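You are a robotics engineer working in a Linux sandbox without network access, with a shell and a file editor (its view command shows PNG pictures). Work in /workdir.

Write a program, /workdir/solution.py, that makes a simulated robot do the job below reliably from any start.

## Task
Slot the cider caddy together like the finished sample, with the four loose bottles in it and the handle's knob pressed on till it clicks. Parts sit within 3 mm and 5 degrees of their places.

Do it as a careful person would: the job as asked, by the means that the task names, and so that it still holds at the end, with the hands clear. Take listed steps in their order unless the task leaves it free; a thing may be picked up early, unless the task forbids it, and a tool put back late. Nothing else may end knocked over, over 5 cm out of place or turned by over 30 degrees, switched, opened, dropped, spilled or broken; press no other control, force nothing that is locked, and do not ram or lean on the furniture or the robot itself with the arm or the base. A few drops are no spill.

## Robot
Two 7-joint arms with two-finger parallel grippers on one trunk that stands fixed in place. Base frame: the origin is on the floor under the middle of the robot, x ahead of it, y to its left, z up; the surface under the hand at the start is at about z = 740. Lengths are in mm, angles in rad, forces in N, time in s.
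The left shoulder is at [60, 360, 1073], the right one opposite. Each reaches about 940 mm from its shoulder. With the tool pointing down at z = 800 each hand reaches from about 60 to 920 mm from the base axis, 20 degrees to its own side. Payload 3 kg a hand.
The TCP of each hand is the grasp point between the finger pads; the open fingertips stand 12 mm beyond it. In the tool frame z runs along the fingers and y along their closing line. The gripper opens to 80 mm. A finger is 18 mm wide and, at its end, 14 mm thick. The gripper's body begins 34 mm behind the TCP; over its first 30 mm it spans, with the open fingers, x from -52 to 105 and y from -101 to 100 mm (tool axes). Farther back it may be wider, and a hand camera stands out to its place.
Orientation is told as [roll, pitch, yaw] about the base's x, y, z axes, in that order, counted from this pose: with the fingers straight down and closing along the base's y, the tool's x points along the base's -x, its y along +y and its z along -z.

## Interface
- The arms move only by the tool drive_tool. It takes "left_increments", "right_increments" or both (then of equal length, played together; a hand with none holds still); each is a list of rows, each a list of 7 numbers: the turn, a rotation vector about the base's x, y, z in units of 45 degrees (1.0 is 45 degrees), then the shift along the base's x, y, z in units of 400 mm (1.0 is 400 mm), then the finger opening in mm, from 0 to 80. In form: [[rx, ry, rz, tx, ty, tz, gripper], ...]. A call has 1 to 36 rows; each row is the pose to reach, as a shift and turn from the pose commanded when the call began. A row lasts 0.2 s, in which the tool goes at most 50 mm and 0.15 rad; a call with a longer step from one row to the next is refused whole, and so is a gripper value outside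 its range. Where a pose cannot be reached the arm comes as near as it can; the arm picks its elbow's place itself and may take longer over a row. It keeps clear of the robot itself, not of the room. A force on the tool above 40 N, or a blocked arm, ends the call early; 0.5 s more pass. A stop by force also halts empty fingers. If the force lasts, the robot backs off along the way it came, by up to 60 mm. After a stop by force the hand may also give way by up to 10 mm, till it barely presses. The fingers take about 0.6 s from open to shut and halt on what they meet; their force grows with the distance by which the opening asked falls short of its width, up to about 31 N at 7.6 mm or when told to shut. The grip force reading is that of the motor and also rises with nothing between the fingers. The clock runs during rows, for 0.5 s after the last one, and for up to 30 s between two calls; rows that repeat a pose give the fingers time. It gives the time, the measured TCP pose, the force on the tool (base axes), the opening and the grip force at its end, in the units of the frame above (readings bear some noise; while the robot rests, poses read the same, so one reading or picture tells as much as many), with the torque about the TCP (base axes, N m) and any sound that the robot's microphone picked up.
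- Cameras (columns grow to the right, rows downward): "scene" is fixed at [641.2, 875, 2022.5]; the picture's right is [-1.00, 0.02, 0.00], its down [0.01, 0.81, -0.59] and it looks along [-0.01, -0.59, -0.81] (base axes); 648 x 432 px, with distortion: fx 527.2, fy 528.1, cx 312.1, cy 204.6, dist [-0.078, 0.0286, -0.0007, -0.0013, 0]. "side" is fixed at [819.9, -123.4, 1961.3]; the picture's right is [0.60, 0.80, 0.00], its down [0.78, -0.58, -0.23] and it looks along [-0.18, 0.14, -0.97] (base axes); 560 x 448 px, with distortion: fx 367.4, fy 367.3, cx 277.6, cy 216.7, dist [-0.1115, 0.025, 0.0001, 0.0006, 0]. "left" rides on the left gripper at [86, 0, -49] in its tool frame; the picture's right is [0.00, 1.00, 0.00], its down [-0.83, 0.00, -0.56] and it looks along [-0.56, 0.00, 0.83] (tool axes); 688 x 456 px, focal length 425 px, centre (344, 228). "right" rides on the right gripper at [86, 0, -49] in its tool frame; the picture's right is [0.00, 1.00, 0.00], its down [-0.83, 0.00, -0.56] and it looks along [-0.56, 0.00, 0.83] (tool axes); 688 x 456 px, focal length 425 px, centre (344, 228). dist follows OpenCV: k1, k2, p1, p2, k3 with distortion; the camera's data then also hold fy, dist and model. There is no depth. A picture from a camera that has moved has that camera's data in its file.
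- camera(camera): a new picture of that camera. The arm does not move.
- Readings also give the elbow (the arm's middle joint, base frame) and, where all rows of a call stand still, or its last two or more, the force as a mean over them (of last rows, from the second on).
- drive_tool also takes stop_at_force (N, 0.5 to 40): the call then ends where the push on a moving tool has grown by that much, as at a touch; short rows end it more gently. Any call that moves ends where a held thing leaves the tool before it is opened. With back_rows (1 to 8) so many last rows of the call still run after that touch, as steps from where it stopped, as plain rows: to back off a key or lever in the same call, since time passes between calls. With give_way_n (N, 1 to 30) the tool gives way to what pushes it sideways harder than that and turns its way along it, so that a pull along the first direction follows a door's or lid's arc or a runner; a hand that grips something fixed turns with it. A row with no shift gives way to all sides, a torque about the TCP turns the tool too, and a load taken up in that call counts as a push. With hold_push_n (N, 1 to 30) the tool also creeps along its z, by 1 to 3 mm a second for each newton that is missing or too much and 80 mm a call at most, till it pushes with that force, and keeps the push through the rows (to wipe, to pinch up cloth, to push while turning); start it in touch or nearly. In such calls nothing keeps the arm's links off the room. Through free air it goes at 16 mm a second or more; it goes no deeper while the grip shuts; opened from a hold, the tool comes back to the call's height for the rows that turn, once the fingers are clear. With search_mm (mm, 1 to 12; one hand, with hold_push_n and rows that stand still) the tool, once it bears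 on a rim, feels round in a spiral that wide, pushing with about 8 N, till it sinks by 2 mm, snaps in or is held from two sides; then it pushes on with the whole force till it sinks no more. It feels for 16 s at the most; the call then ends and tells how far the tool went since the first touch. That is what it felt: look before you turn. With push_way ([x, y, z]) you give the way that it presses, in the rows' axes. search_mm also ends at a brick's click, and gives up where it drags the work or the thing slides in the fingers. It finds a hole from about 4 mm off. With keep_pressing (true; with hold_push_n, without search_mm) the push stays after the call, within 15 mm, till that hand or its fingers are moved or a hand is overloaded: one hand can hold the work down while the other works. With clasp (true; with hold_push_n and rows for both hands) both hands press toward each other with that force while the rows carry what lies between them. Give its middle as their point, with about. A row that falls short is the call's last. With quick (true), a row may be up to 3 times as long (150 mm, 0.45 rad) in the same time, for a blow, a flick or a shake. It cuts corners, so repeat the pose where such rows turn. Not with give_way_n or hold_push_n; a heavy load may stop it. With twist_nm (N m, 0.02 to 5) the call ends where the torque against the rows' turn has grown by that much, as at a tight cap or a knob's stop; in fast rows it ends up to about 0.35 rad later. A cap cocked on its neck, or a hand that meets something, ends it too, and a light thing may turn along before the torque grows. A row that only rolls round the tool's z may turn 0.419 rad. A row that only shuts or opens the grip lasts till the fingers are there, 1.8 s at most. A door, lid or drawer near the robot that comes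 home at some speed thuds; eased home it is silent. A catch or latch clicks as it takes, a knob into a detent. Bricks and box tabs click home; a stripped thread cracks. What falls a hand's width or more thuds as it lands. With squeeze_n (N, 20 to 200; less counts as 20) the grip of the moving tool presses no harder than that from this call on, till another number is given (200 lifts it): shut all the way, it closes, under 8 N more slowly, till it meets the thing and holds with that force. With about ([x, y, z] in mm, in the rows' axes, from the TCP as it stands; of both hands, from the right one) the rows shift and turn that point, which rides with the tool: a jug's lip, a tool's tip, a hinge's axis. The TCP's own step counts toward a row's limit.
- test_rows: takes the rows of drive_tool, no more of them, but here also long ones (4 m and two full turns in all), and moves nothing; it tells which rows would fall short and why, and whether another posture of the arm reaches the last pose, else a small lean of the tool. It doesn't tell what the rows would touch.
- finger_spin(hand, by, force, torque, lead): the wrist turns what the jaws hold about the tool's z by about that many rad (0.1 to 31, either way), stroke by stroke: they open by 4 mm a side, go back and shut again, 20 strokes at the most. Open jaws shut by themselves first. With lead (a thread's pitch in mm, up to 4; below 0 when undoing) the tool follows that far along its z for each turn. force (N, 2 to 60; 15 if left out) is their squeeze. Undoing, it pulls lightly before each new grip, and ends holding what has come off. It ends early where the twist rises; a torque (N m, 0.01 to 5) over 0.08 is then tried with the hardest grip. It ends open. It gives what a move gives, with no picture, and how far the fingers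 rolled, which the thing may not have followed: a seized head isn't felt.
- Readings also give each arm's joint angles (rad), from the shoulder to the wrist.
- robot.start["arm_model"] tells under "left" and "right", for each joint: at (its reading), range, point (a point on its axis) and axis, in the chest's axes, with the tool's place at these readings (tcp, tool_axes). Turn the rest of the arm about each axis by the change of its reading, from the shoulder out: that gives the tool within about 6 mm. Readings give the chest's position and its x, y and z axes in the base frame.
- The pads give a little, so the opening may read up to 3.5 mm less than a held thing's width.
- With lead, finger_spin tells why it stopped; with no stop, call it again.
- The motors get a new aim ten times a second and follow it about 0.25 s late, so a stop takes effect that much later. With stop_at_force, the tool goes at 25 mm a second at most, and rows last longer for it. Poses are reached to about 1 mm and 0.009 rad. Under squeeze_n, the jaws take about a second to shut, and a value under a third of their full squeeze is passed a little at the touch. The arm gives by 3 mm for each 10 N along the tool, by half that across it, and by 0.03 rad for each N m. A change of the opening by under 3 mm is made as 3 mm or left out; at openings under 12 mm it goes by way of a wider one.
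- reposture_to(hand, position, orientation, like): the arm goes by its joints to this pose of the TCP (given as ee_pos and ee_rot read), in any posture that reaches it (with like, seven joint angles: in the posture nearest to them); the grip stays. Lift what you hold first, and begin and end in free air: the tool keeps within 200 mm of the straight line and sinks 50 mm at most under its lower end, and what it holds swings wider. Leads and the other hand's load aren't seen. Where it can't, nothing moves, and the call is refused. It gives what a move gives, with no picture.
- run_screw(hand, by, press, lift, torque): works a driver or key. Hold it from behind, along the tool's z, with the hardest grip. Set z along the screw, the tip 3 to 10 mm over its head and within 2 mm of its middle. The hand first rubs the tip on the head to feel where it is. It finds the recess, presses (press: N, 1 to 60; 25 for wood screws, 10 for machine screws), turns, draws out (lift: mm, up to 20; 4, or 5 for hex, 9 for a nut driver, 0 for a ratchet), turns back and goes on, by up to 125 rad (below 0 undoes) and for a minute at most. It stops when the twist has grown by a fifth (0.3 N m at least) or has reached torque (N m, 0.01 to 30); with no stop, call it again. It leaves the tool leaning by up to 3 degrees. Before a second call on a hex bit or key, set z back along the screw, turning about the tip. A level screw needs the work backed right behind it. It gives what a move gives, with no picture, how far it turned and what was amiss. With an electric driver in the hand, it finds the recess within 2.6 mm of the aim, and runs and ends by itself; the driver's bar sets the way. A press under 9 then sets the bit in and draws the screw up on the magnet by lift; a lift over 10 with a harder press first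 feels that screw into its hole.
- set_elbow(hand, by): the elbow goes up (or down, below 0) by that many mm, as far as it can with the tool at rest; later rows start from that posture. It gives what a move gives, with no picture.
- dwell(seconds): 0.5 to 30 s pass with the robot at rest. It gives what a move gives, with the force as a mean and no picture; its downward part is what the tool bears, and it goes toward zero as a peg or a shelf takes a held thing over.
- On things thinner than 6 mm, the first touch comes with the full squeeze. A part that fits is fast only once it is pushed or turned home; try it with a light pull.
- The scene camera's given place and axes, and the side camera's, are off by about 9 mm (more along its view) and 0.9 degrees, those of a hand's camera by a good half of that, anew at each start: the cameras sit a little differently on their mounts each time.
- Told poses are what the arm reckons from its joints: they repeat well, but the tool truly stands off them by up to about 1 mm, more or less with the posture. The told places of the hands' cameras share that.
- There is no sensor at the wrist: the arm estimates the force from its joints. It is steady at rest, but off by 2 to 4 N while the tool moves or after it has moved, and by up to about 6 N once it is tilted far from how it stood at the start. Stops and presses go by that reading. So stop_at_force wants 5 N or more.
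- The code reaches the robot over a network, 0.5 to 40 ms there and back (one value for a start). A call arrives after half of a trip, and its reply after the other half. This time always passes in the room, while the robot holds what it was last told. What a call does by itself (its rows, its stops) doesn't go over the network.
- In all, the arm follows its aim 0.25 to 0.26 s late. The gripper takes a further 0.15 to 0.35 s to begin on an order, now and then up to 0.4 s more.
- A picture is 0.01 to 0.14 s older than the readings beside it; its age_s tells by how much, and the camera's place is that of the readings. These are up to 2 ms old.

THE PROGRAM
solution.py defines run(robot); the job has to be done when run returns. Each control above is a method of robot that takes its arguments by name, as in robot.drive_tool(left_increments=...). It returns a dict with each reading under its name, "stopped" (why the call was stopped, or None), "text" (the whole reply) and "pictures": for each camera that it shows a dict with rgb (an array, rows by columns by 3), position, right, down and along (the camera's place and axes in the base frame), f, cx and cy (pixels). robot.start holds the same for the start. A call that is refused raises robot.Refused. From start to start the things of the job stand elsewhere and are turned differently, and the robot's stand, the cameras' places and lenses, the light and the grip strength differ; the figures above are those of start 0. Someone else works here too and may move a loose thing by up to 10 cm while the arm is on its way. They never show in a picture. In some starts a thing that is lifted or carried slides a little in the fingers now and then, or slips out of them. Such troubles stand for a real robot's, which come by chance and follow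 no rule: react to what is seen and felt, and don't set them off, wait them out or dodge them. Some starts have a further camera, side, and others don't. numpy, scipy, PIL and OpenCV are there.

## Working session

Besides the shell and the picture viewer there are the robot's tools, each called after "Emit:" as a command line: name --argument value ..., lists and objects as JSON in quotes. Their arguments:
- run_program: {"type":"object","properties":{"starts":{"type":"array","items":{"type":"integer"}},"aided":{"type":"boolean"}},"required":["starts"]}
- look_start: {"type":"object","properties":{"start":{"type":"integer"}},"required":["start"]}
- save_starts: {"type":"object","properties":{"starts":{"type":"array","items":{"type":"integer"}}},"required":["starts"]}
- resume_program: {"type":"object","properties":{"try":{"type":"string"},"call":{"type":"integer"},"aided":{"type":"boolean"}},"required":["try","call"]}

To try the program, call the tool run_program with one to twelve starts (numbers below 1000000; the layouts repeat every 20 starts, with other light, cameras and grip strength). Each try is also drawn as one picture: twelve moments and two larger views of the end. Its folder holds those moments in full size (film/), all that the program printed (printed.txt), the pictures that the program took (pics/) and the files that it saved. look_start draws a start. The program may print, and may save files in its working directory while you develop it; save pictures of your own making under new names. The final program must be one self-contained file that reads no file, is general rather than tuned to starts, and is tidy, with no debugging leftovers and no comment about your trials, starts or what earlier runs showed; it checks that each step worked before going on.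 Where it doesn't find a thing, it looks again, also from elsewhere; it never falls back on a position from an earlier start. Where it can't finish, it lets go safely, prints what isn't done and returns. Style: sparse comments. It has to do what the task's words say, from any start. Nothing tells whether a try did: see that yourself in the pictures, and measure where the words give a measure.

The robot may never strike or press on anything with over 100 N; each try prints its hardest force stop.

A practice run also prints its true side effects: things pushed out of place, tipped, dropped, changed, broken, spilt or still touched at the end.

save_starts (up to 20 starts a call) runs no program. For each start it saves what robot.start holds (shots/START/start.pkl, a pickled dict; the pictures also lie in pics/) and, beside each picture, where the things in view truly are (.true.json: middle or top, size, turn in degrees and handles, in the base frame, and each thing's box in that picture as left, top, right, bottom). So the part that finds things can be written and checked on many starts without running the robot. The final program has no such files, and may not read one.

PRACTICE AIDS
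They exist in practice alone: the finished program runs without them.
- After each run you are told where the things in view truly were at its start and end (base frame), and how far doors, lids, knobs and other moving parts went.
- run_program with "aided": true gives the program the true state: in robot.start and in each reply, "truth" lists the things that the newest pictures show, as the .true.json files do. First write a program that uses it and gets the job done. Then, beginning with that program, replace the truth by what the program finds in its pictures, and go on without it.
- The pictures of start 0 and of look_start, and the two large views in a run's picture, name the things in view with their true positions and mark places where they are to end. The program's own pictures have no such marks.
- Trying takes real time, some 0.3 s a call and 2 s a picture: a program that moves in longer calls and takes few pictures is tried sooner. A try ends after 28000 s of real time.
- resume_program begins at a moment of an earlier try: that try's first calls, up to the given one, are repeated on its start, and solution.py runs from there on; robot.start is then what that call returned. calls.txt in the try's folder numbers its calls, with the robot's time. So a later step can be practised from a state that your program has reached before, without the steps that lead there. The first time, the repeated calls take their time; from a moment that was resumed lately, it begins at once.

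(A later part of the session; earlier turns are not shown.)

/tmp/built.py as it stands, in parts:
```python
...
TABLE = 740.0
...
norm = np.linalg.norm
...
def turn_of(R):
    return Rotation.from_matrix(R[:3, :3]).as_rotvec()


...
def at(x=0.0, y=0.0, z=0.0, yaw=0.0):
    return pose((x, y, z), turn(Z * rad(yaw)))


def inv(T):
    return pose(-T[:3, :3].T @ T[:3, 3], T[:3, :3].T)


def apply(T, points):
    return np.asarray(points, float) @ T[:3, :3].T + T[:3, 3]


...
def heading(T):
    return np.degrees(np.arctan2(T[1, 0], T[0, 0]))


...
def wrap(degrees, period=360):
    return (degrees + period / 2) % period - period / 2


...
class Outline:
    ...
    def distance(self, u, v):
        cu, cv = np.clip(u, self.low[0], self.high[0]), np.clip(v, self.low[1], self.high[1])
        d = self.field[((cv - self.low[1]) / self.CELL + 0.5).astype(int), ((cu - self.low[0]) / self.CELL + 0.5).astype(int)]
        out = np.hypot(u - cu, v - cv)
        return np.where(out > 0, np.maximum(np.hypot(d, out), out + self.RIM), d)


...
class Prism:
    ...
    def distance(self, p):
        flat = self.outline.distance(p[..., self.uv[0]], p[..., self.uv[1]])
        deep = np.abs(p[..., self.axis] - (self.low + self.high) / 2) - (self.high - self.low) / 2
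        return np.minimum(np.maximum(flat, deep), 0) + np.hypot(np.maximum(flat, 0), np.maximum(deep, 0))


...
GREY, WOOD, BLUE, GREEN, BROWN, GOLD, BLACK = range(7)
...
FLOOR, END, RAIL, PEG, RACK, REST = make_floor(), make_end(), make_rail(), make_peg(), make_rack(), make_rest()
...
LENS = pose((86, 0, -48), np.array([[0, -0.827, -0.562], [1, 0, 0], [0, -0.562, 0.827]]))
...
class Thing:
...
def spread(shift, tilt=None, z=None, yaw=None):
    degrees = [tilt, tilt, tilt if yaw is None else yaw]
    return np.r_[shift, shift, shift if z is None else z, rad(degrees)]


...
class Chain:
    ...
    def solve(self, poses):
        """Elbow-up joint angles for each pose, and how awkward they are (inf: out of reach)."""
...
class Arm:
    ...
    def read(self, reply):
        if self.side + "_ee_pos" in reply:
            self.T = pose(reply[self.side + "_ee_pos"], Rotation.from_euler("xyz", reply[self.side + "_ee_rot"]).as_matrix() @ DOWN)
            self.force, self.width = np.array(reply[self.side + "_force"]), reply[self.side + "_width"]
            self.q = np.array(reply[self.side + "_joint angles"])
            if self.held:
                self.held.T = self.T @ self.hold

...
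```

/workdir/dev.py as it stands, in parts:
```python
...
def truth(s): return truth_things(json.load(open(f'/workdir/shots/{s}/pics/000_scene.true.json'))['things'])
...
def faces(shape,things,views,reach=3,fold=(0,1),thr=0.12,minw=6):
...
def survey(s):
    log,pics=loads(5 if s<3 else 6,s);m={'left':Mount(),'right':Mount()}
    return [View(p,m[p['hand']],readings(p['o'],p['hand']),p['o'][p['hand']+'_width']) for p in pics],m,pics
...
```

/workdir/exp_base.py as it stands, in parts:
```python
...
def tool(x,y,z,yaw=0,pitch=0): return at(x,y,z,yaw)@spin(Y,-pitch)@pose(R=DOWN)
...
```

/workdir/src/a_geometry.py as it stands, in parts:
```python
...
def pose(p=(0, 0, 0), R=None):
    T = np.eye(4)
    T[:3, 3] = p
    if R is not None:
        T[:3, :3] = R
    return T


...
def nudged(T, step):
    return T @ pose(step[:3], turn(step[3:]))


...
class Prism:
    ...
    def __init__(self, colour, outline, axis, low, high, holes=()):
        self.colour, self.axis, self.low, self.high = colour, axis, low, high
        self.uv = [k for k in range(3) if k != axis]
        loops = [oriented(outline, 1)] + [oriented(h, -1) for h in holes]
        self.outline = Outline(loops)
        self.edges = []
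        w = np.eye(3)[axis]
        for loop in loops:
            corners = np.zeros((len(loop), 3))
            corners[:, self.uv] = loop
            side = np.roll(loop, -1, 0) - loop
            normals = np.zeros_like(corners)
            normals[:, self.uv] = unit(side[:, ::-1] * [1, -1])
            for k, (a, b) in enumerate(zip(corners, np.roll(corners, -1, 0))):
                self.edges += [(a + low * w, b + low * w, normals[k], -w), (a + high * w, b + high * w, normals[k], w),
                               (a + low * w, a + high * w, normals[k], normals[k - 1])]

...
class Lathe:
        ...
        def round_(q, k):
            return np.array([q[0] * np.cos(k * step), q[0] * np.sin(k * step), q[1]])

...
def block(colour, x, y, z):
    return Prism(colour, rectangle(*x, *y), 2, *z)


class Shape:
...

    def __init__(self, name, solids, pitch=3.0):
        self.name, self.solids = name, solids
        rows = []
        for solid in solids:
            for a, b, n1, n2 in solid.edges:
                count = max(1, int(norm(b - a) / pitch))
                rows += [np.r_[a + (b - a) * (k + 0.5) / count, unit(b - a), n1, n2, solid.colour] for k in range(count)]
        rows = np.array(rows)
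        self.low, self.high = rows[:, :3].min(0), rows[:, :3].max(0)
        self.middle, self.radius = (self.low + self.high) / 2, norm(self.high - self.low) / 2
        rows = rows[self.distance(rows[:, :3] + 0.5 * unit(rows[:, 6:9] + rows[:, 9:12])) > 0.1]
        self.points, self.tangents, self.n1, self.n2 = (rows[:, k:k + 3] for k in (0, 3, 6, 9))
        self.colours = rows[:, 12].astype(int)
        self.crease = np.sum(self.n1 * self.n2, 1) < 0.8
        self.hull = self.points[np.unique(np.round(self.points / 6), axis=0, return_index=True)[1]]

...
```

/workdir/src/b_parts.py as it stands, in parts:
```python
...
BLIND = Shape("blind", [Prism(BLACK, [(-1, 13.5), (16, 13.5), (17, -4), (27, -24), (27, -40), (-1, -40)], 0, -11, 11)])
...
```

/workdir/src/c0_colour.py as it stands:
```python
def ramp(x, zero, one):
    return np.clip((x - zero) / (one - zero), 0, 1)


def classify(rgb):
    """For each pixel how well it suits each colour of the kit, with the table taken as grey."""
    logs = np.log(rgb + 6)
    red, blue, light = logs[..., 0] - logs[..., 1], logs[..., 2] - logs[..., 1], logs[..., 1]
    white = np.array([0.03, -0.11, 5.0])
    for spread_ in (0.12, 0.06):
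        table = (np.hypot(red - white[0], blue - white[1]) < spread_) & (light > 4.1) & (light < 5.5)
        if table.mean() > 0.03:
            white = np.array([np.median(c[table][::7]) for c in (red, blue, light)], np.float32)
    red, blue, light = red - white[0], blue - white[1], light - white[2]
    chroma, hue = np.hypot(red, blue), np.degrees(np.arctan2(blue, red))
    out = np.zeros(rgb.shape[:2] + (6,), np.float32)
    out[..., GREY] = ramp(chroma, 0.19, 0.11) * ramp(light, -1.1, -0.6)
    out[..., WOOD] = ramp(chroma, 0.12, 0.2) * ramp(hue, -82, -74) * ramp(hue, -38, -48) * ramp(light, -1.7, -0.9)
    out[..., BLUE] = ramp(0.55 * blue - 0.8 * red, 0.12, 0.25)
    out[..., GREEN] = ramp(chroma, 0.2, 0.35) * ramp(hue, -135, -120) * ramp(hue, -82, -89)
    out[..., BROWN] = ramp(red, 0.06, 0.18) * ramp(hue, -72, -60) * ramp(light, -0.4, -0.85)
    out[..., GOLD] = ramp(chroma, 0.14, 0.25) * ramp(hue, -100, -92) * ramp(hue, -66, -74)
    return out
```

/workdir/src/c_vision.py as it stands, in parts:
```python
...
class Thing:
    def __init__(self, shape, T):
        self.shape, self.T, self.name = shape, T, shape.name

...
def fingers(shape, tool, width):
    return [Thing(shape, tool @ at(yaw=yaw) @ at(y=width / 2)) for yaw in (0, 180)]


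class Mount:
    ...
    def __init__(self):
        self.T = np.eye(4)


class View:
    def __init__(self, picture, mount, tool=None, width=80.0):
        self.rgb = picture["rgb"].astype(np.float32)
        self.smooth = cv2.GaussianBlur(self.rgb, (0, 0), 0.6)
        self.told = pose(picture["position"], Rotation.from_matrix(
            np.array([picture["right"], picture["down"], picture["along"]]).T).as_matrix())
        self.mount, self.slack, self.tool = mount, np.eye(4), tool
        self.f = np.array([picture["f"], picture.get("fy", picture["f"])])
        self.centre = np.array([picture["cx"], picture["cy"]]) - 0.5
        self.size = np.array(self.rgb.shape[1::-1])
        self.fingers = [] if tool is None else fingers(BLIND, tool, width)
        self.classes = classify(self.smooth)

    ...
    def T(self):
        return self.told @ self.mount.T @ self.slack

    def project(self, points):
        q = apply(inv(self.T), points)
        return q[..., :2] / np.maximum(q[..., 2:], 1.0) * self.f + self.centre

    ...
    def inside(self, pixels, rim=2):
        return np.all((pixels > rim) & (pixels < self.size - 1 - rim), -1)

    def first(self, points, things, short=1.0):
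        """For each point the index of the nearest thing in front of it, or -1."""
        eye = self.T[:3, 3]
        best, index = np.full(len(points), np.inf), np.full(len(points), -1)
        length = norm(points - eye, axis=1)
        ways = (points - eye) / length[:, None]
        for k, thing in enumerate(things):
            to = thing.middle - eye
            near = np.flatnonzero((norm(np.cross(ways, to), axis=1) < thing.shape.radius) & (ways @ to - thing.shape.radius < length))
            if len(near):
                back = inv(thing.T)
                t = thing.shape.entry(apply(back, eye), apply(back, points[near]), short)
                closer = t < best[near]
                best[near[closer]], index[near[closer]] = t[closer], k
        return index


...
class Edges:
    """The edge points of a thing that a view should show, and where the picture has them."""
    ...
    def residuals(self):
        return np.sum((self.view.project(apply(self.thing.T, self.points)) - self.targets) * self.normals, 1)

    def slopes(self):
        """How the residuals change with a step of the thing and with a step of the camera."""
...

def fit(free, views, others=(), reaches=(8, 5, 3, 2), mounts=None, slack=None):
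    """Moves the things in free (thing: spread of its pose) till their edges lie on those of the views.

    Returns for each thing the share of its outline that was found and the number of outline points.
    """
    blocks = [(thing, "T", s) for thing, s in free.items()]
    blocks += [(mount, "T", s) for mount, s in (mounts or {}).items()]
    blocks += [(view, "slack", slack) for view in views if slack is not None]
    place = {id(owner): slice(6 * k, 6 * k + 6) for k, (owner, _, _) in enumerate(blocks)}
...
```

View /workdir/v/m.png

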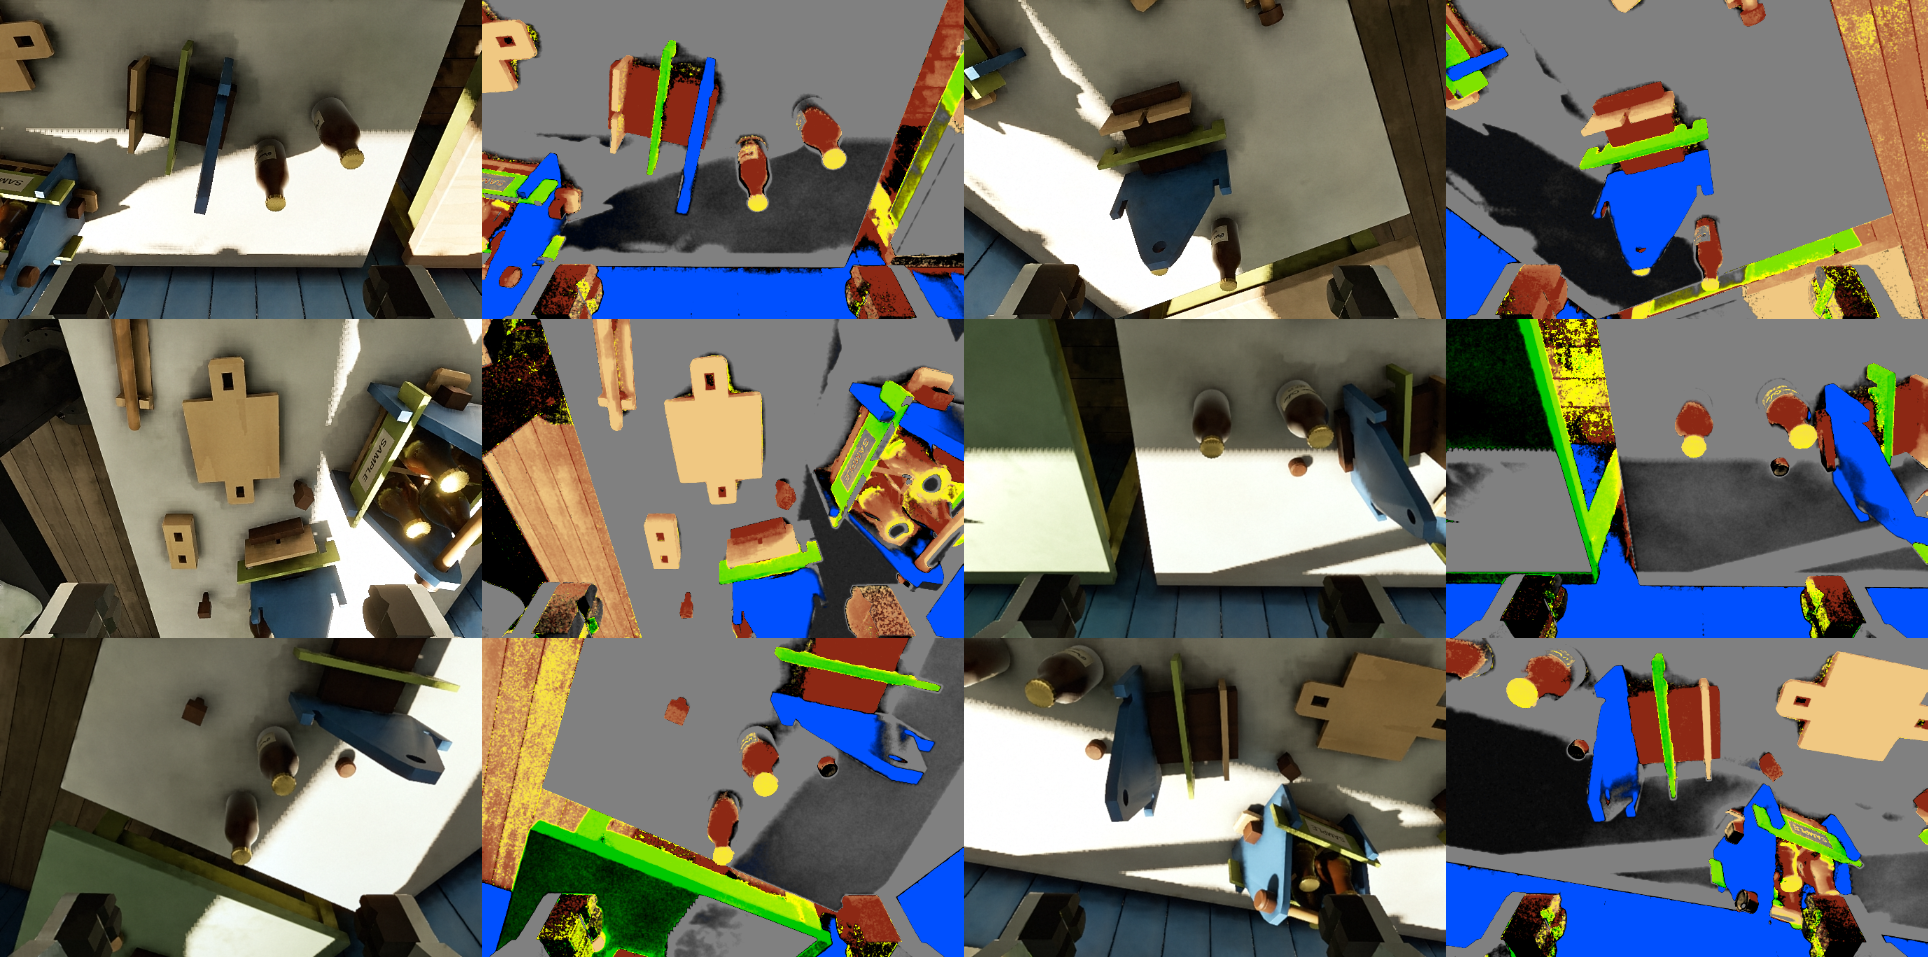

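View /workdir/v/m2.png

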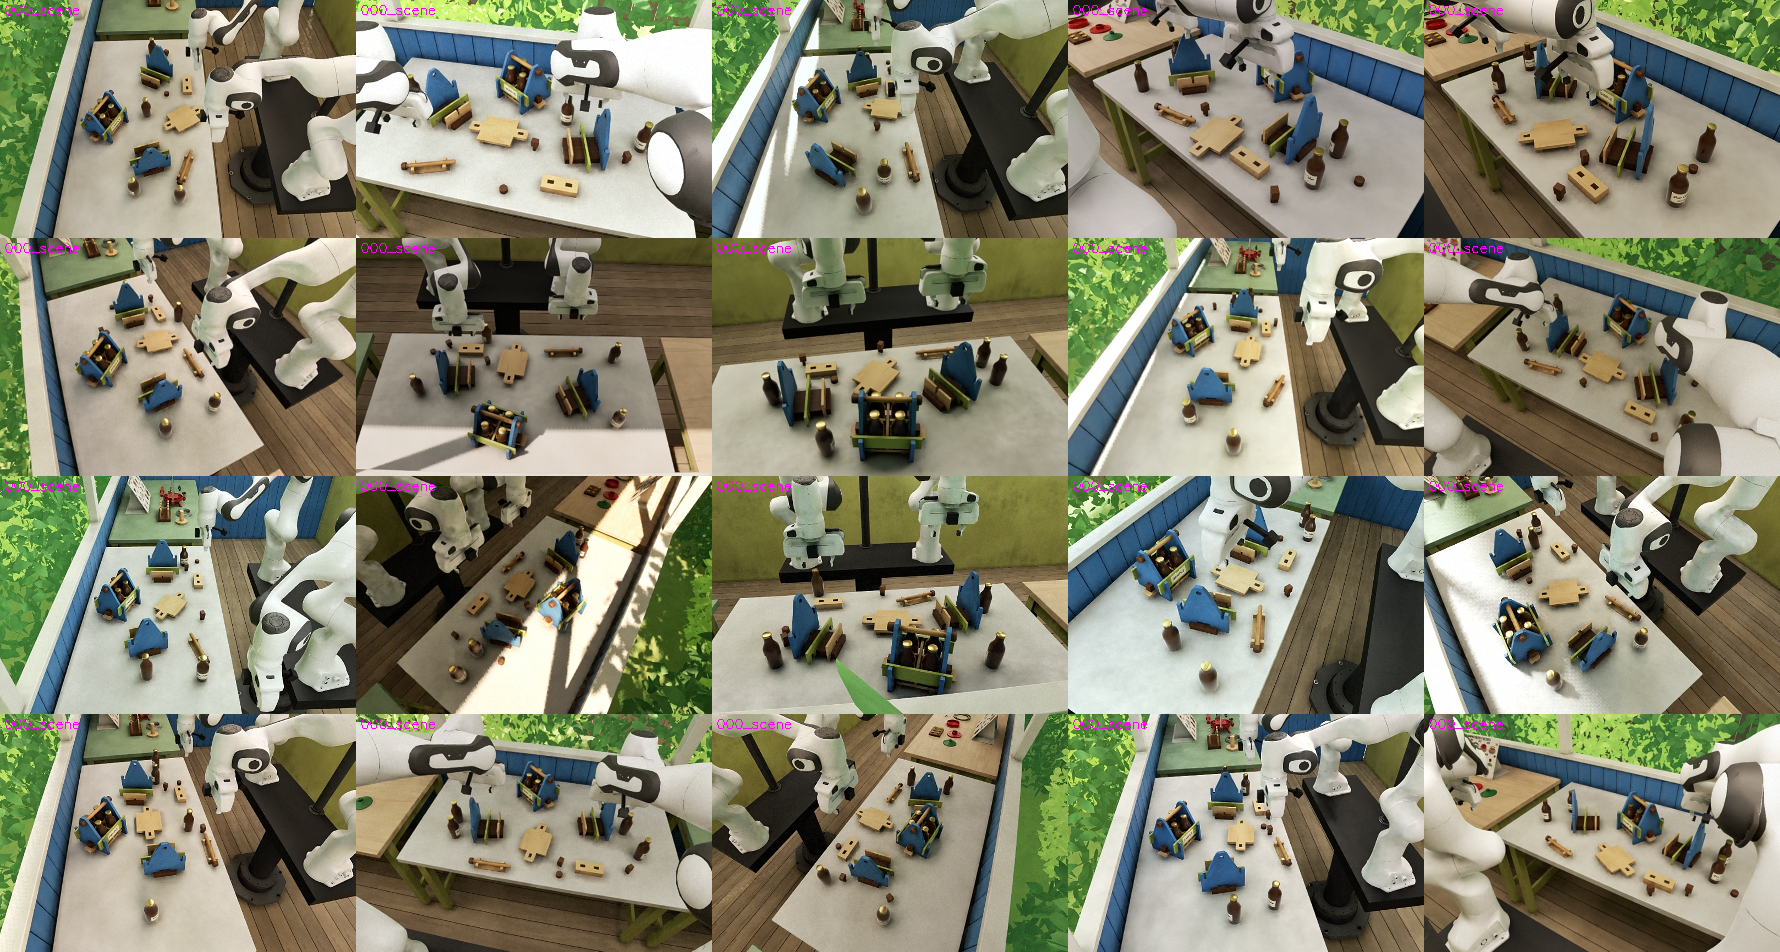

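```bash
cd /workdir && cat > t.py <<'EOF'
from dev import *
vs,m,pics=survey(11)
def show(v,x,y,n):
    p=v.smooth[int(y/.7),int(x/.7)];l=np.log(p+6);print(n,p,'red %.2f blue %.2f light %.2f'%(l[0]-l[1],l[2]-l[1],l[1]))
show(vs[8],1298-964,466-319,'knob sun');show(vs[8],1200-964,500-319,'table sun');show(vs[8],1200-964,360-319,'table shade')
show(vs[9],346,768-638,'knob sun');show(vs[9],400,800-638,'table sun');show(vs[9],150,740-638,'table');show(vs[9],195,712-638,'peg')
show(vs[9],400,755-638,'blue sun');show(vs[10],1260-964,880-638,'blue sun');show(vs[10],1252-964,832-638,'peg sun');show(vs[10],1000-964,800-638,'table sun')
show(vs[5],455,482-319,'cap sun');show(vs[5],468,550-319,'handle sun');show(vs[5],420,398-319,'rail sun')
# camera told pose vs readings
for s in range(12):
    vs,m,pics=survey(s)
    for h in ('left','right'):
        D=np.array([inv(v.tool)@v.told for v,p in zip(vs,pics) if p['hand']==h])
        W=np.array([(v.told[:3,3]-apply(v.tool,D[:,:3,3].mean(0))) for v,p in zip(vs,pics) if p['hand']==h])
        print(s,h,D[:,:3,3].mean(0),D[:,:3,3].std(0),np.degrees(np.array([turn_of(inv(LENS)@d) for d in D])).mean(0),np.degrees(np.array([turn_of(inv(LENS)@d) for d in D])).std(0),[round(p['f'],1) for p in pics if p['hand']==h][0],pics[0]['rgb'].shape,[ (p['cx'],p['cy'],p.get('dist')) for p in pics if p['hand']==h][0])
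EOF
python t.py
```

```text
knob sun [157.8   98.56  59.06] red 0.45 blue -0.47 light 4.65
table sun [250.68 253.54 242.81] red -0.01 blue -0.04 light 5.56
table shade [99.36 97.13 79.02] red 0.02 blue -0.19 light 4.64
knob sun [181.85 133.49  89.74] red 0.30 blue -0.38 light 4.94
table sun [245.7  250.   241.72] red -0.02 blue -0.03 light 5.55
table [113.96 111.23  93.12] red 0.02 blue -0.17 light 4.76
peg [46.   28.47 12.31] red 0.41 blue -0.63 light 3.54
blue sun [72.59 75.79 76.18] red -0.04 blue 0.00 light 4.40
blue sun [156.19 207.88 230.83] red -0.28 blue 0.10 light 5.37
peg sun [192.53 132.78  84.57] red 0.36 blue -0.43 light 4.93
table sun [255. 255. 255.] red -0.00 blue 0.00 light 5.56
cap sun [254.97 254.99 248.26] red -0.00 blue -0.03 light 5.56
handle sun [151.86 133.7  109.05] red 0.12 blue -0.19 light 4.94
rail sun [110.97 109.11  38.39] red 0.02 blue -0.95 light 4.75
0 left [ 85.86   0.06 -47.95] [0.21 0.1  0.13] [-0.04  0.   -0.06] [0.04 0.03 0.03] 424.6 (456, 688, 3) (344.0, 228.0, None)
0 right [ 85.4   -0.24 -48.32] [0.69 0.59 0.35] [-0.    0.   -0.06] [0.06 0.07 0.03] 424.6 (456, 688, 3) (344.0, 228.0, None)
1 left [ 85.89  -0.02 -48.05] [0.22 0.14 0.09] [-0.04  0.02  0.1 ] [0.1  0.05 0.06] 424.6 (456, 688, 3) (344.0, 228.0, None)
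1 right [ 86.07  -0.47 -48.36] [0.51 0.59 0.08] [-0.08  0.    0.08] [0.07 0.09 0.05] 424.6 (456, 688, 3) (344.0, 228.0, None)
2 left [ 85.77  -0.1  -47.83] [0.22 0.11 0.14] [-0.01  0.02 -0.03] [0.04 0.02 0.03] 424.6 (456, 688, 3) (344.0, 228.0, None)
2 right [ 85.97   0.47 -48.28] [0.56 0.64 0.12] [-0.01 -0.01 -0.04] [0.04 0.04 0.03] 424.6 (456, 688, 3) (344.0, 228.0, None)
3 left [ 85.79   0.04 -47.91] [0.2  0.22 0.11] [-0.01  0.01 -0.03] [0.04 0.05 0.05] 424.6 (456, 688, 3) (344.0, 228.0, None)
3 right [ 85.61   0.46 -48.34] [0.46 0.75 0.24] [ 0.01  0.02 -0.02] [0.05 0.02 0.04] 424.6 (456, 688, 3) (344.0, 228.0, None)
4 left [ 85.93   0.01 -48.04] [0.22 0.13 0.13] [-0.08  0.   -0.1 ] [0.05 0.09 0.03] 424.6 (456, 688, 3) (344.0, 228.0, None)
4 right [ 84.08   0.26 -46.38] [0.51 0.63 0.21] [-0.05  0.01 -0.08] [0.08 0.08 0.04] 424.6 (456, 688, 3) (344.0, 228.0, None)
5 left [ 85.94  -0.16 -47.96] [0.22 0.12 0.15] [-0.05  0.01 -0.01] [0.04 0.03 0.04] 424.6 (456, 688, 3) (344.0, 228.0, None)
5 right [ 85.66   0.32 -48.37] [0.38 0.64 0.13] [-0.06  0.01 -0.04] [0.04 0.05 0.03] 424.6 (456, 688, 3) (344.0, 228.0, None)
6 left [ 85.84   0.08 -48.06] [0.17 0.14 0.12] [-0.01 -0.05  0.07] [0.03 0.02 0.04] 424.6 (456, 688, 3) (344.0, 228.0, None)
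6 right [ 86.    -0.4  -48.41] [0.44 0.7  0.14] [-0.02 -0.05  0.04] [0.03 0.03 0.03] 424.6 (456, 688, 3) (344.0, 228.0, None)
7 left [ 85.92  -0.15 -47.95] [0.23 0.21 0.26] [ 0.   -0.1   0.09] [0.08 0.05 0.04] 424.6 (456, 688, 3) (344.0, 228.0, None)
7 right [ 86.21   0.34 -48.22] [0.76 0.47 0.26] [ 0.03 -0.08  0.1 ] [0.06 0.07 0.07] 424.6 (456, 688, 3) (344.0, 228.0, None)
8 left [ 84.85   0.01 -46.73] [0.27 0.11 0.17] [-0.01 -0.02  0.01] [0.04 0.02 0.03] 424.6 (456, 688, 3) (344.0, 228.0, None)
8 right [ 85.43  -0.06 -48.53] [0.5  0.5  0.29] [0.03 0.01 0.01] [0.04 0.04 0.03] 424.6 (456, 688, 3) (344.0, 228.0, None)
9 left [ 85.81  -0.06 -47.94] [0.19 0.22 0.16] [-0.01  0.01 -0.03] [0.05 0.04 0.03] 424.6 (456, 688, 3) (344.0, 228.0, None)
9 right [ 85.98   0.49 -48.37] [0.59 0.54 0.28] [ 0.03 -0.03 -0.01] [0.03 0.03 0.03] 424.6 (456, 688, 3) (344.0, 228.0, None)
10 left [ 85.78   0.02 -48.  ] [0.19 0.14 0.14] [-0.01 -0.04  0.01] [0.06 0.06 0.04] 424.6 (456, 688, 3) (344.0, 228.0, None)
10 right [ 86.44  -0.15 -48.29] [0.45 0.68 0.16] [ 0.   -0.03  0.01] [0.04 0.05 0.05] 424.6 (456, 688, 3) (344.0, 228.0, None)
11 left [ 85.86   0.01 -48.04] [0.19 0.12 0.22] [-0.08  0.09 -0.05] [0.1  0.07 0.03] 424.6 (456, 688, 3) (344.0, 228.0, None)
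11 right [ 85.42  -0.01 -48.48] [0.52 0.59 0.22] [-0.09  0.04 -0.06] [0.08 0.09 0.05] 424.6 (456, 688, 3) (344.0, 228.0, None)
```

```bash
cd /workdir && python - <<'EOF'
import re
p='src/c0_colour.py';s=open(p).read()
s=s.replace("""    red, blue, light = red - white[0], blue - white[1], light - white[2]
""","""    cast = ramp(light, 5.58, 5.35)
    red, blue, light = red - white[0] * cast, blue - white[1] * cast, light - white[2]
""")
s=s.replace("""ramp(red, 0.06, 0.18) * ramp(hue, -72, -60) * ramp(light, -0.4, -0.85)
""","""ramp(red, 0.06, 0.18) * np.maximum(ramp(hue, -72, -60) * ramp(light, -0.4, -0.85), ramp(hue, -48, -40))
""")
open(p,'w').write(s)

p='src/a_geometry.py';s=open(p).read()
s=s.replace("""        self.edges = []
        w = np.eye(3)[axis]
        for loop in loops:
            corners = np.zeros((len(loop), 3))
            corners[:, self.uv] = loop
""","""        self.edges, self.patches = [], []
        w = np.eye(3)[axis]
        for loop in loops:
            corners = np.zeros((len(loop), 3))
            corners[:, self.uv] = loop
            if loop is loops[0]:
                self.patches += [corners + low * w, corners + high * w]
                self.patches += [np.array([a + low * w, b + low * w, b + high * w, a + high * w])
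                                 for a, b in zip(corners, np.roll(corners, -1, 0))]
""")
s=s.replace("""        self.edges = []
        for k, j in itertools.product""","""        self.edges = []
        self.patches = [np.array([round_(q, k) for k in range(0, self.SIDES, 2)]) for q in profile[1:-1]]
        self.patches += [np.array([round_(q, k) for q in profile] + [round_(q, k + self.SIDES / 2) for q in profile[::-1]])
                         for k in range(0, self.SIDES // 2, 2)]
        for k, j in itertools.product""")
s=s.replace("""    def __init__(self, name, solids, pitch=3.0):
        self.name, self.solids = name, solids
""","""    def __init__(self, name, solids, pitch=3.0):
        self.name, self.solids = name, solids
        self.round = isinstance(solids[0], Lathe)
        patches = [patch for solid in solids for patch in solid.patches]
        self.corners, self.cuts = np.concatenate(patches), np.cumsum([len(patch) for patch in patches])[:-1]
""")
open(p,'w').write(s)

p='src/c_vision.py';s=open(p).read()
s=s.replace('''    def __init__(self, picture, mount, tool=None, width=80.0):
        self.rgb = picture["rgb"].astype(np.float32)
        self.smooth = cv2.GaussianBlur(self.rgb, (0, 0), 0.6)
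        self.told = pose(picture["position"], Rotation.from_matrix(
            np.array([picture["right"], picture["down"], picture["along"]]).T).as_matrix())
        self.mount, self.slack, self.tool = mount, np.eye(4), tool
''','''    def __init__(self, picture, mount, tool, width):
        self.rgb = picture["rgb"].astype(np.float32)
        self.smooth = cv2.GaussianBlur(self.rgb, (0, 0), 0.6)
        axes = Rotation.from_matrix(np.array([picture["right"], picture["down"], picture["along"]]).T).as_matrix()
        self.told = pose(tool[:3, 3], axes @ LENS[:3, :3].T) @ LENS
        self.mount, self.slack, self.tool = mount, np.eye(4), tool
''')
s=s.replace("self.fingers = [] if tool is None else fingers(BLIND, tool, width)","self.fingers = fingers(BLIND, tool, width)")
s=s.replace('''    def first(self, points''','''    def cover(self, things, grow=0):
        """The pixels that these things take up."""
        mask = np.zeros(self.size[::-1], np.uint8)
        for thing in things:
            corners = apply(thing.T, thing.shape.corners)
            pixels = self.project(corners)
            if ((corners - self.T[:3, 3]) @ self.T[:3, 2]).min() > 10 and self.inside(pixels, -100).any():
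                for patch in np.split(np.round(pixels).astype(np.int32), thing.shape.cuts):
                    cv2.fillPoly(mask, [patch], 1)
        return cv2.dilate(mask, np.ones((2 * grow + 1, 2 * grow + 1), np.uint8)) > 0

    def first(self, points''')
i=s.index('def fit(')
s=s[:i]+'''def carried(A):
    """Turns a small step of a frame into the step of a frame that stands at A in it."""
    R = A[:3, :3].T
    return np.block([[R, -R @ np.cross(np.eye(3), A[:3, 3])], [np.zeros((3, 3)), R]])


def fit(free, views, others=(), reaches=(8, 5, 3, 2), groups=(), mounts=None, slack=None):
    """Moves the things in free (thing: spread of its pose) till their edges lie on those of the views.

    A group (things, spread) also moves as one, with its first thing. Returns for each thing the share of its
    outline that was found and the number of outline points.
    """
    spreads = {**free, **(mounts or {}), **{view: slack for view in views if slack is not None}}
    spreads.update({k: s for k, (_, s) in enumerate(groups)})
    place = {owner: slice(6 * k, 6 * k + 6) for k, owner in enumerate(spreads)}
    stiffness = np.concatenate(list(spreads.values())) ** -2.0
    total = np.zeros(len(stiffness))
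    links = {thing: [(thing, np.eye(6))] + [(k, carried(inv(members[0].T) @ thing.T))
                                            for k, (members, _) in enumerate(groups) if thing in members] for thing in free}
    scene = list(free) + [o for o in others if o not in free]
    for reach in reaches:
        sets = [Edges(view, thing, [o for o in scene if o is not thing], reach) for view in views for thing in free if view.faces(thing)]
        sets = [e for e in sets if e.count]
        for scale in (0.5 * reach, 0.3 * reach, max(0.15 * reach, 0.5)):
            H, b = np.diag(stiffness), stiffness * total
            for e in sets:
                r = e.residuals()
                w = e.weights / (1 + (r / scale) ** 2) ** 2 / max(scale, 1.0) ** 2
                by_thing, by_camera = e.slopes()
                parts = [(place[owner], by_thing @ A) for owner, A in links[e.thing]]
                parts += [(place[owner], by_camera) for owner in (e.view.mount, e.view) if owner in place]
                for i, Ji in parts:
                    b[i] += Ji.T @ (w * r)
                    for j, Jj in parts:
                        H[i, j] += Ji.T @ (w[:, None] * Jj)
            step = -np.linalg.solve(H, b)
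            total += step
            for k, (members, _) in enumerate(groups):
                change = nudged(members[0].T, step[place[k]]) @ inv(members[0].T)
                for thing in members:
                    thing.T = change @ thing.T
            for owner in (*free, *(mounts or ())):
                owner.T = nudged(owner.T, step[place[owner]])
            for view in views if slack is not None else ():
                view.slack = nudged(view.slack, step[place[view]])
    quality = {}
    for thing in free:
        found = [((np.abs(e.residuals()) < 1.2) & (e.weights > 0.1))[e.rim] for e in sets if e.thing is thing]
        found = np.concatenate(found) if found else np.zeros(0)
        quality[thing] = (found.mean() if len(found) else 0.0, len(found))
    return quality
'''
s=s.replace('''    def cover(self''','''    def faces(self, thing):
        q = apply(inv(self.T), thing.middle)
        return np.all(np.abs(q[:2]) < (q[2] + 2 * thing.shape.radius) * self.size / 2 / self.f + thing.shape.radius)

    def cover(self''')
open(p,'w').write(s)
EOF
python - <<'EOF'
import numpy as np
print(np.cross(np.eye(3),[1,2,3])@[4,5,6], np.cross([1,2,3],[4,5,6]))
EOF
cd /workdir; sed -i 's/^LENS = .*/LENS = pose((86, 0, -48), turn([0, 0, np.pi \/ 2]) @ turn([-rad(34.2), 0, 0]))/' src/b_parts.py; python -c "
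from dev import *
print(LENS)"
```

```text
[-3.  6. -3.] [-3  6 -3]
[[  0.    -0.83  -0.56  86.  ]
 [  1.     0.     0.     0.  ]
 [  0.    -0.56   0.83 -48.  ]
 [  0.     0.     0.     1.  ]]
```

```bash
cd /workdir && cat > src/d_search.py <<'EOF'


# ---------------------------------------------------------------- searching

ROOM = (370, 1120), (-680, 680)
RESTING = spread(15, 0.3, 0.5, 8)


class Template:
    """Points in and round some parts (shape, pose) as they rest, sorted by height and colour."""

    def __init__(self, parts, period=180, lowest=2.0):
        self.parts, self.period = parts, period
        things = [Thing(shape, T) for shape, T in parts]
        points = np.concatenate([apply(t.T, t.shape.hull) for t in things])
        low, high = points.min(0), points.max(0)
        self.reach = norm(points[:, :2], axis=1).max() + 15
        self.layers = []
        random = np.random.default_rng(0)
        foot = max(low[2] + 2, lowest)
        for z in np.linspace(foot, high[2] - 2.5, int(np.clip((high[2] - foot) / 6, 2, 7))):
            grid = np.stack(np.meshgrid(*(np.arange(low[k] - 12, high[k] + 12, 1.5) for k in (0, 1)), [z]), -1).reshape(-1, 3)
            solids = [(solid.colour, solid.distance(apply(inv(t.T), grid))) for t in things for solid in t.shape.solids]
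            nearest = np.min([d for _, d in solids], 0)
            for colour in {c for c, _ in solids}:
                own = np.min([d for c, d in solids if c == colour], 0)
                inner, outer = grid[(own < -1) & (own > -14), :2], grid[(own < 11) & (nearest > 5), :2]
                if len(inner) > 8:
                    self.layers.append((z, colour, *(random.permutation(p)[:40] for p in (inner, outer))))


def evidence(views, known, z, colour, xs, ys):
    """How much the views agree that this colour lies at each cell of a level plane."""
    plane = np.array([[xs[1] - xs[0], 0, xs[0]], [0, ys[1] - ys[0], ys[0]], [0, 0, z], [0, 0, 1]])
    sums = np.zeros((len(ys), len(xs), 2), np.float32)
    for view, free in zip(views, known):
        K = np.array([[view.f[0], 0, view.centre[0]], [0, view.f[1], view.centre[1]], [0, 0, 1]])
        H = K @ (inv(view.T) @ plane)[:3]
        if colour not in free:
            free[colour] = cv2.merge([(view.classes[..., colour] - view.classes[..., GREY]) * free[None], free[None]])
        ahead = H[2, 0] * np.arange(len(xs)) + H[2, 1] * np.arange(len(ys))[:, None] + H[2, 2] > 30
        sums += ahead[..., None] * cv2.warpPerspective(free[colour], H, (len(xs), len(ys)), flags=cv2.INTER_LINEAR | cv2.WARP_INVERSE_MAP)
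    return sums[..., 0] / (sums[..., 1] + 0.5)


def search(template, views, known, area=ROOM, count=4, cell=3.0):
    """The likeliest places (score, pose on the table) of a template, leaving out what the known things explain."""
    rim = int(template.reach / cell) + 1
    xs, ys = (np.arange(low - rim * cell, high + rim * cell, cell) for low, high in area)
    free = [{None: (~view.cover(list(known) + view.fingers, 2)).astype(np.float32)} for view in views]
    maps = [evidence(views, free, TABLE + z, colour, xs, ys) for z, colour, _, _ in template.layers]
    rows, columns = len(ys) - 2 * rim, len(xs) - 2 * rim
    best, best_yaw = np.full((rows, columns), -9, np.float32), np.zeros((rows, columns))
    for yaw in np.arange(0, template.period or 1, np.clip(500 / template.reach, 4, 15)):
        R, score = at(yaw=yaw)[:2, :2], np.zeros((rows, columns), np.float32)
        for layer, (_, _, inner, outer) in zip(maps, template.layers):
            for points, weight in ((inner, 1.0), (outer, -0.4)):
                part = np.zeros_like(score)
                for i, j in np.round(points @ R.T / cell).astype(int) + rim:
                    part += layer[j:j + rows, i:i + columns]
                score += part * np.float32(weight / max(len(points), 1) / len(maps))
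        best_yaw[score > best] = yaw
        best = np.maximum(best, score)
    peaks = np.argwhere((best == ndimage.maximum_filter(best, 11)) & (best > 0.1))
    peaks = sorted(peaks, key=lambda cell_: -best[tuple(cell_)])[:count]
    return [(best[j, i], at(xs[i + rim], ys[j + rim], TABLE, best_yaw[j, i])) for j, i in peaks]
EOF
cat > t.py <<'EOF'
from dev import *
TF=Template([(FLOOR,at())],lowest=20)
for s in range(12):
    vs,m,pics=survey(s);tr=truth(s)
    t0=time.time();c=search(TF,vs,[],cell=4);t1=time.time()
    f=Thing(FLOOR,c[0][1]);q=fit({f:RESTING},vs,reaches=(16,10,6,4,2),mounts={k:spread(6,.6) for k in m.values()},slack=spread(.4,.04))
    g=[t for t in tr if t.shape is FLOOR][0]
    print(s,[round(float(a),2) for a,b in c],f.p-g.p,round(wrap(heading(f.T)-heading(g.T),180),1),np.array(q[f]),[np.r_[k.T[:3,3],np.degrees(turn_of(k.T))] for k in m.values()],'%.1f %.1f'%(t1-t0,time.time()-t1))
EOF
python t.py
```

```text
0 [1.04, 0.74, 0.72, 0.72] [ 0.11 -0.93  0.08] 0.1 [   0.89 2422.  ] [array([ 2.15, -2.19,  3.42,  0.67, -0.15, -0.1 ]), array([-2.91, -0.01, -5.29,  0.06, -0.16,  0.09])] 0.1 0.4
1 [1.16, 0.6, 0.48, 0.46] [0.1  1.46 0.01] -0.6 [   0.88 2734.  ] [array([-0.36,  1.23, -2.63, -0.23,  0.42, -0.01]), array([-1.38,  4.97,  7.97,  0.58, -0.19, -0.1 ])] 0.1 0.4
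2 [1.08, 0.7, 0.7, 0.69] [-0.35 -0.16  0.08] 0.2 [   0.9 2619. ] [array([-2.81,  3.27, -1.14,  0.05, -0.41, -0.24]), array([ 3.61, -3.04,  4.67,  0.32, -0.1 ,  0.27])] 0.1 0.4
3 [1.01, 0.53, 0.52, 0.48] [0.35 0.59 0.15] 0.3 [   0.93 2237.  ] [array([ 2.04,  6.85,  0.91, -0.13, -0.35,  0.37]), array([ 4.  , -0.43,  1.81,  0.48,  0.14, -0.09])] 0.1 0.3
4 [1.06, 0.62, 0.55, 0.5] [ 1.05 -0.43 -0.26] 0.1 [   0.9 2442. ] [array([-4.33,  4.88,  0.78, -0.48, -0.19,  0.39]), array([  0.  ,  -2.56, -13.31,  -0.01,   0.12,  -0.28])] 0.1 0.4
5 [1.06, 0.61, 0.59, 0.56] [ 0.54 -0.31 -0.02] -0.3 [   0.88 2679.  ] [array([ 0.27, -6.8 , -6.57,  0.07, -0.13,  0.17]), array([  3.59,   1.89, -12.7 ,  -0.31,   0.02,   0.14])] 0.1 0.4
6 [1.09, 0.59, 0.5, 0.45] [-0.32  0.1   0.04] 0.2 [   0.89 2445.  ] [array([-5.11, -0.78, -2.1 , -0.13, -0.13, -0.23]), array([-4.58, -3.02,  2.27, -0.07,  0.2 ,  0.34])] 0.1 0.4
7 [1.04, 0.58, 0.57, 0.54] [-0.06 -0.96 -0.26] 0.1 [   0.92 2533.  ] [array([ 0.93, -1.39, -1.5 , -0.3 ,  0.35, -0.14]), array([-2.24, -3.66,  6.3 ,  0.61,  0.16, -1.07])] 0.1 0.4
8 [1.14, 0.7, 0.7, 0.7] [ 0.26  0.97 -0.06] -0.2 [   0.91 2907.  ] [array([ -2.56,   3.67, -13.44,   0.31,   0.16,  -0.03]), array([ 1.03, -2.66, -8.58,  0.01, -0.34, -0.33])] 0.1 0.5
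9 [1.07, 0.56, 0.51, 0.48] [-0.29  0.06 -0.08] 0.2 [   0.84 2821.  ] [array([-6.16, -0.63,  1.28, -0.2 ,  0.42, -0.07]), array([ 3.67,  5.62,  1.2 , -0.19,  0.03, -0.38])] 0.1 0.4
10 [1.11, 0.57, 0.57, 0.5] [-0.15 -0.12 -0.33] 0.1 [   0.93 2693.  ] [array([-1.8 ,  5.44, -0.82,  0.13, -0.08, -0.05]), array([-2.69,  2.29,  4.41, -0.07, -0.4 , -0.02])] 0.1 0.4
11 [1.16, 0.54, 0.48, 0.47] [ 1.08  1.35 -0.36] -0.4 [   0.88 2664.  ] [array([ 1.34, -0.37,  2.11, -0.05, -0.68, -0.  ]), array([ 2.63,  3.54, -2.98,  0.13, -0.67, -0.1 ])] 0.1 0.4
```

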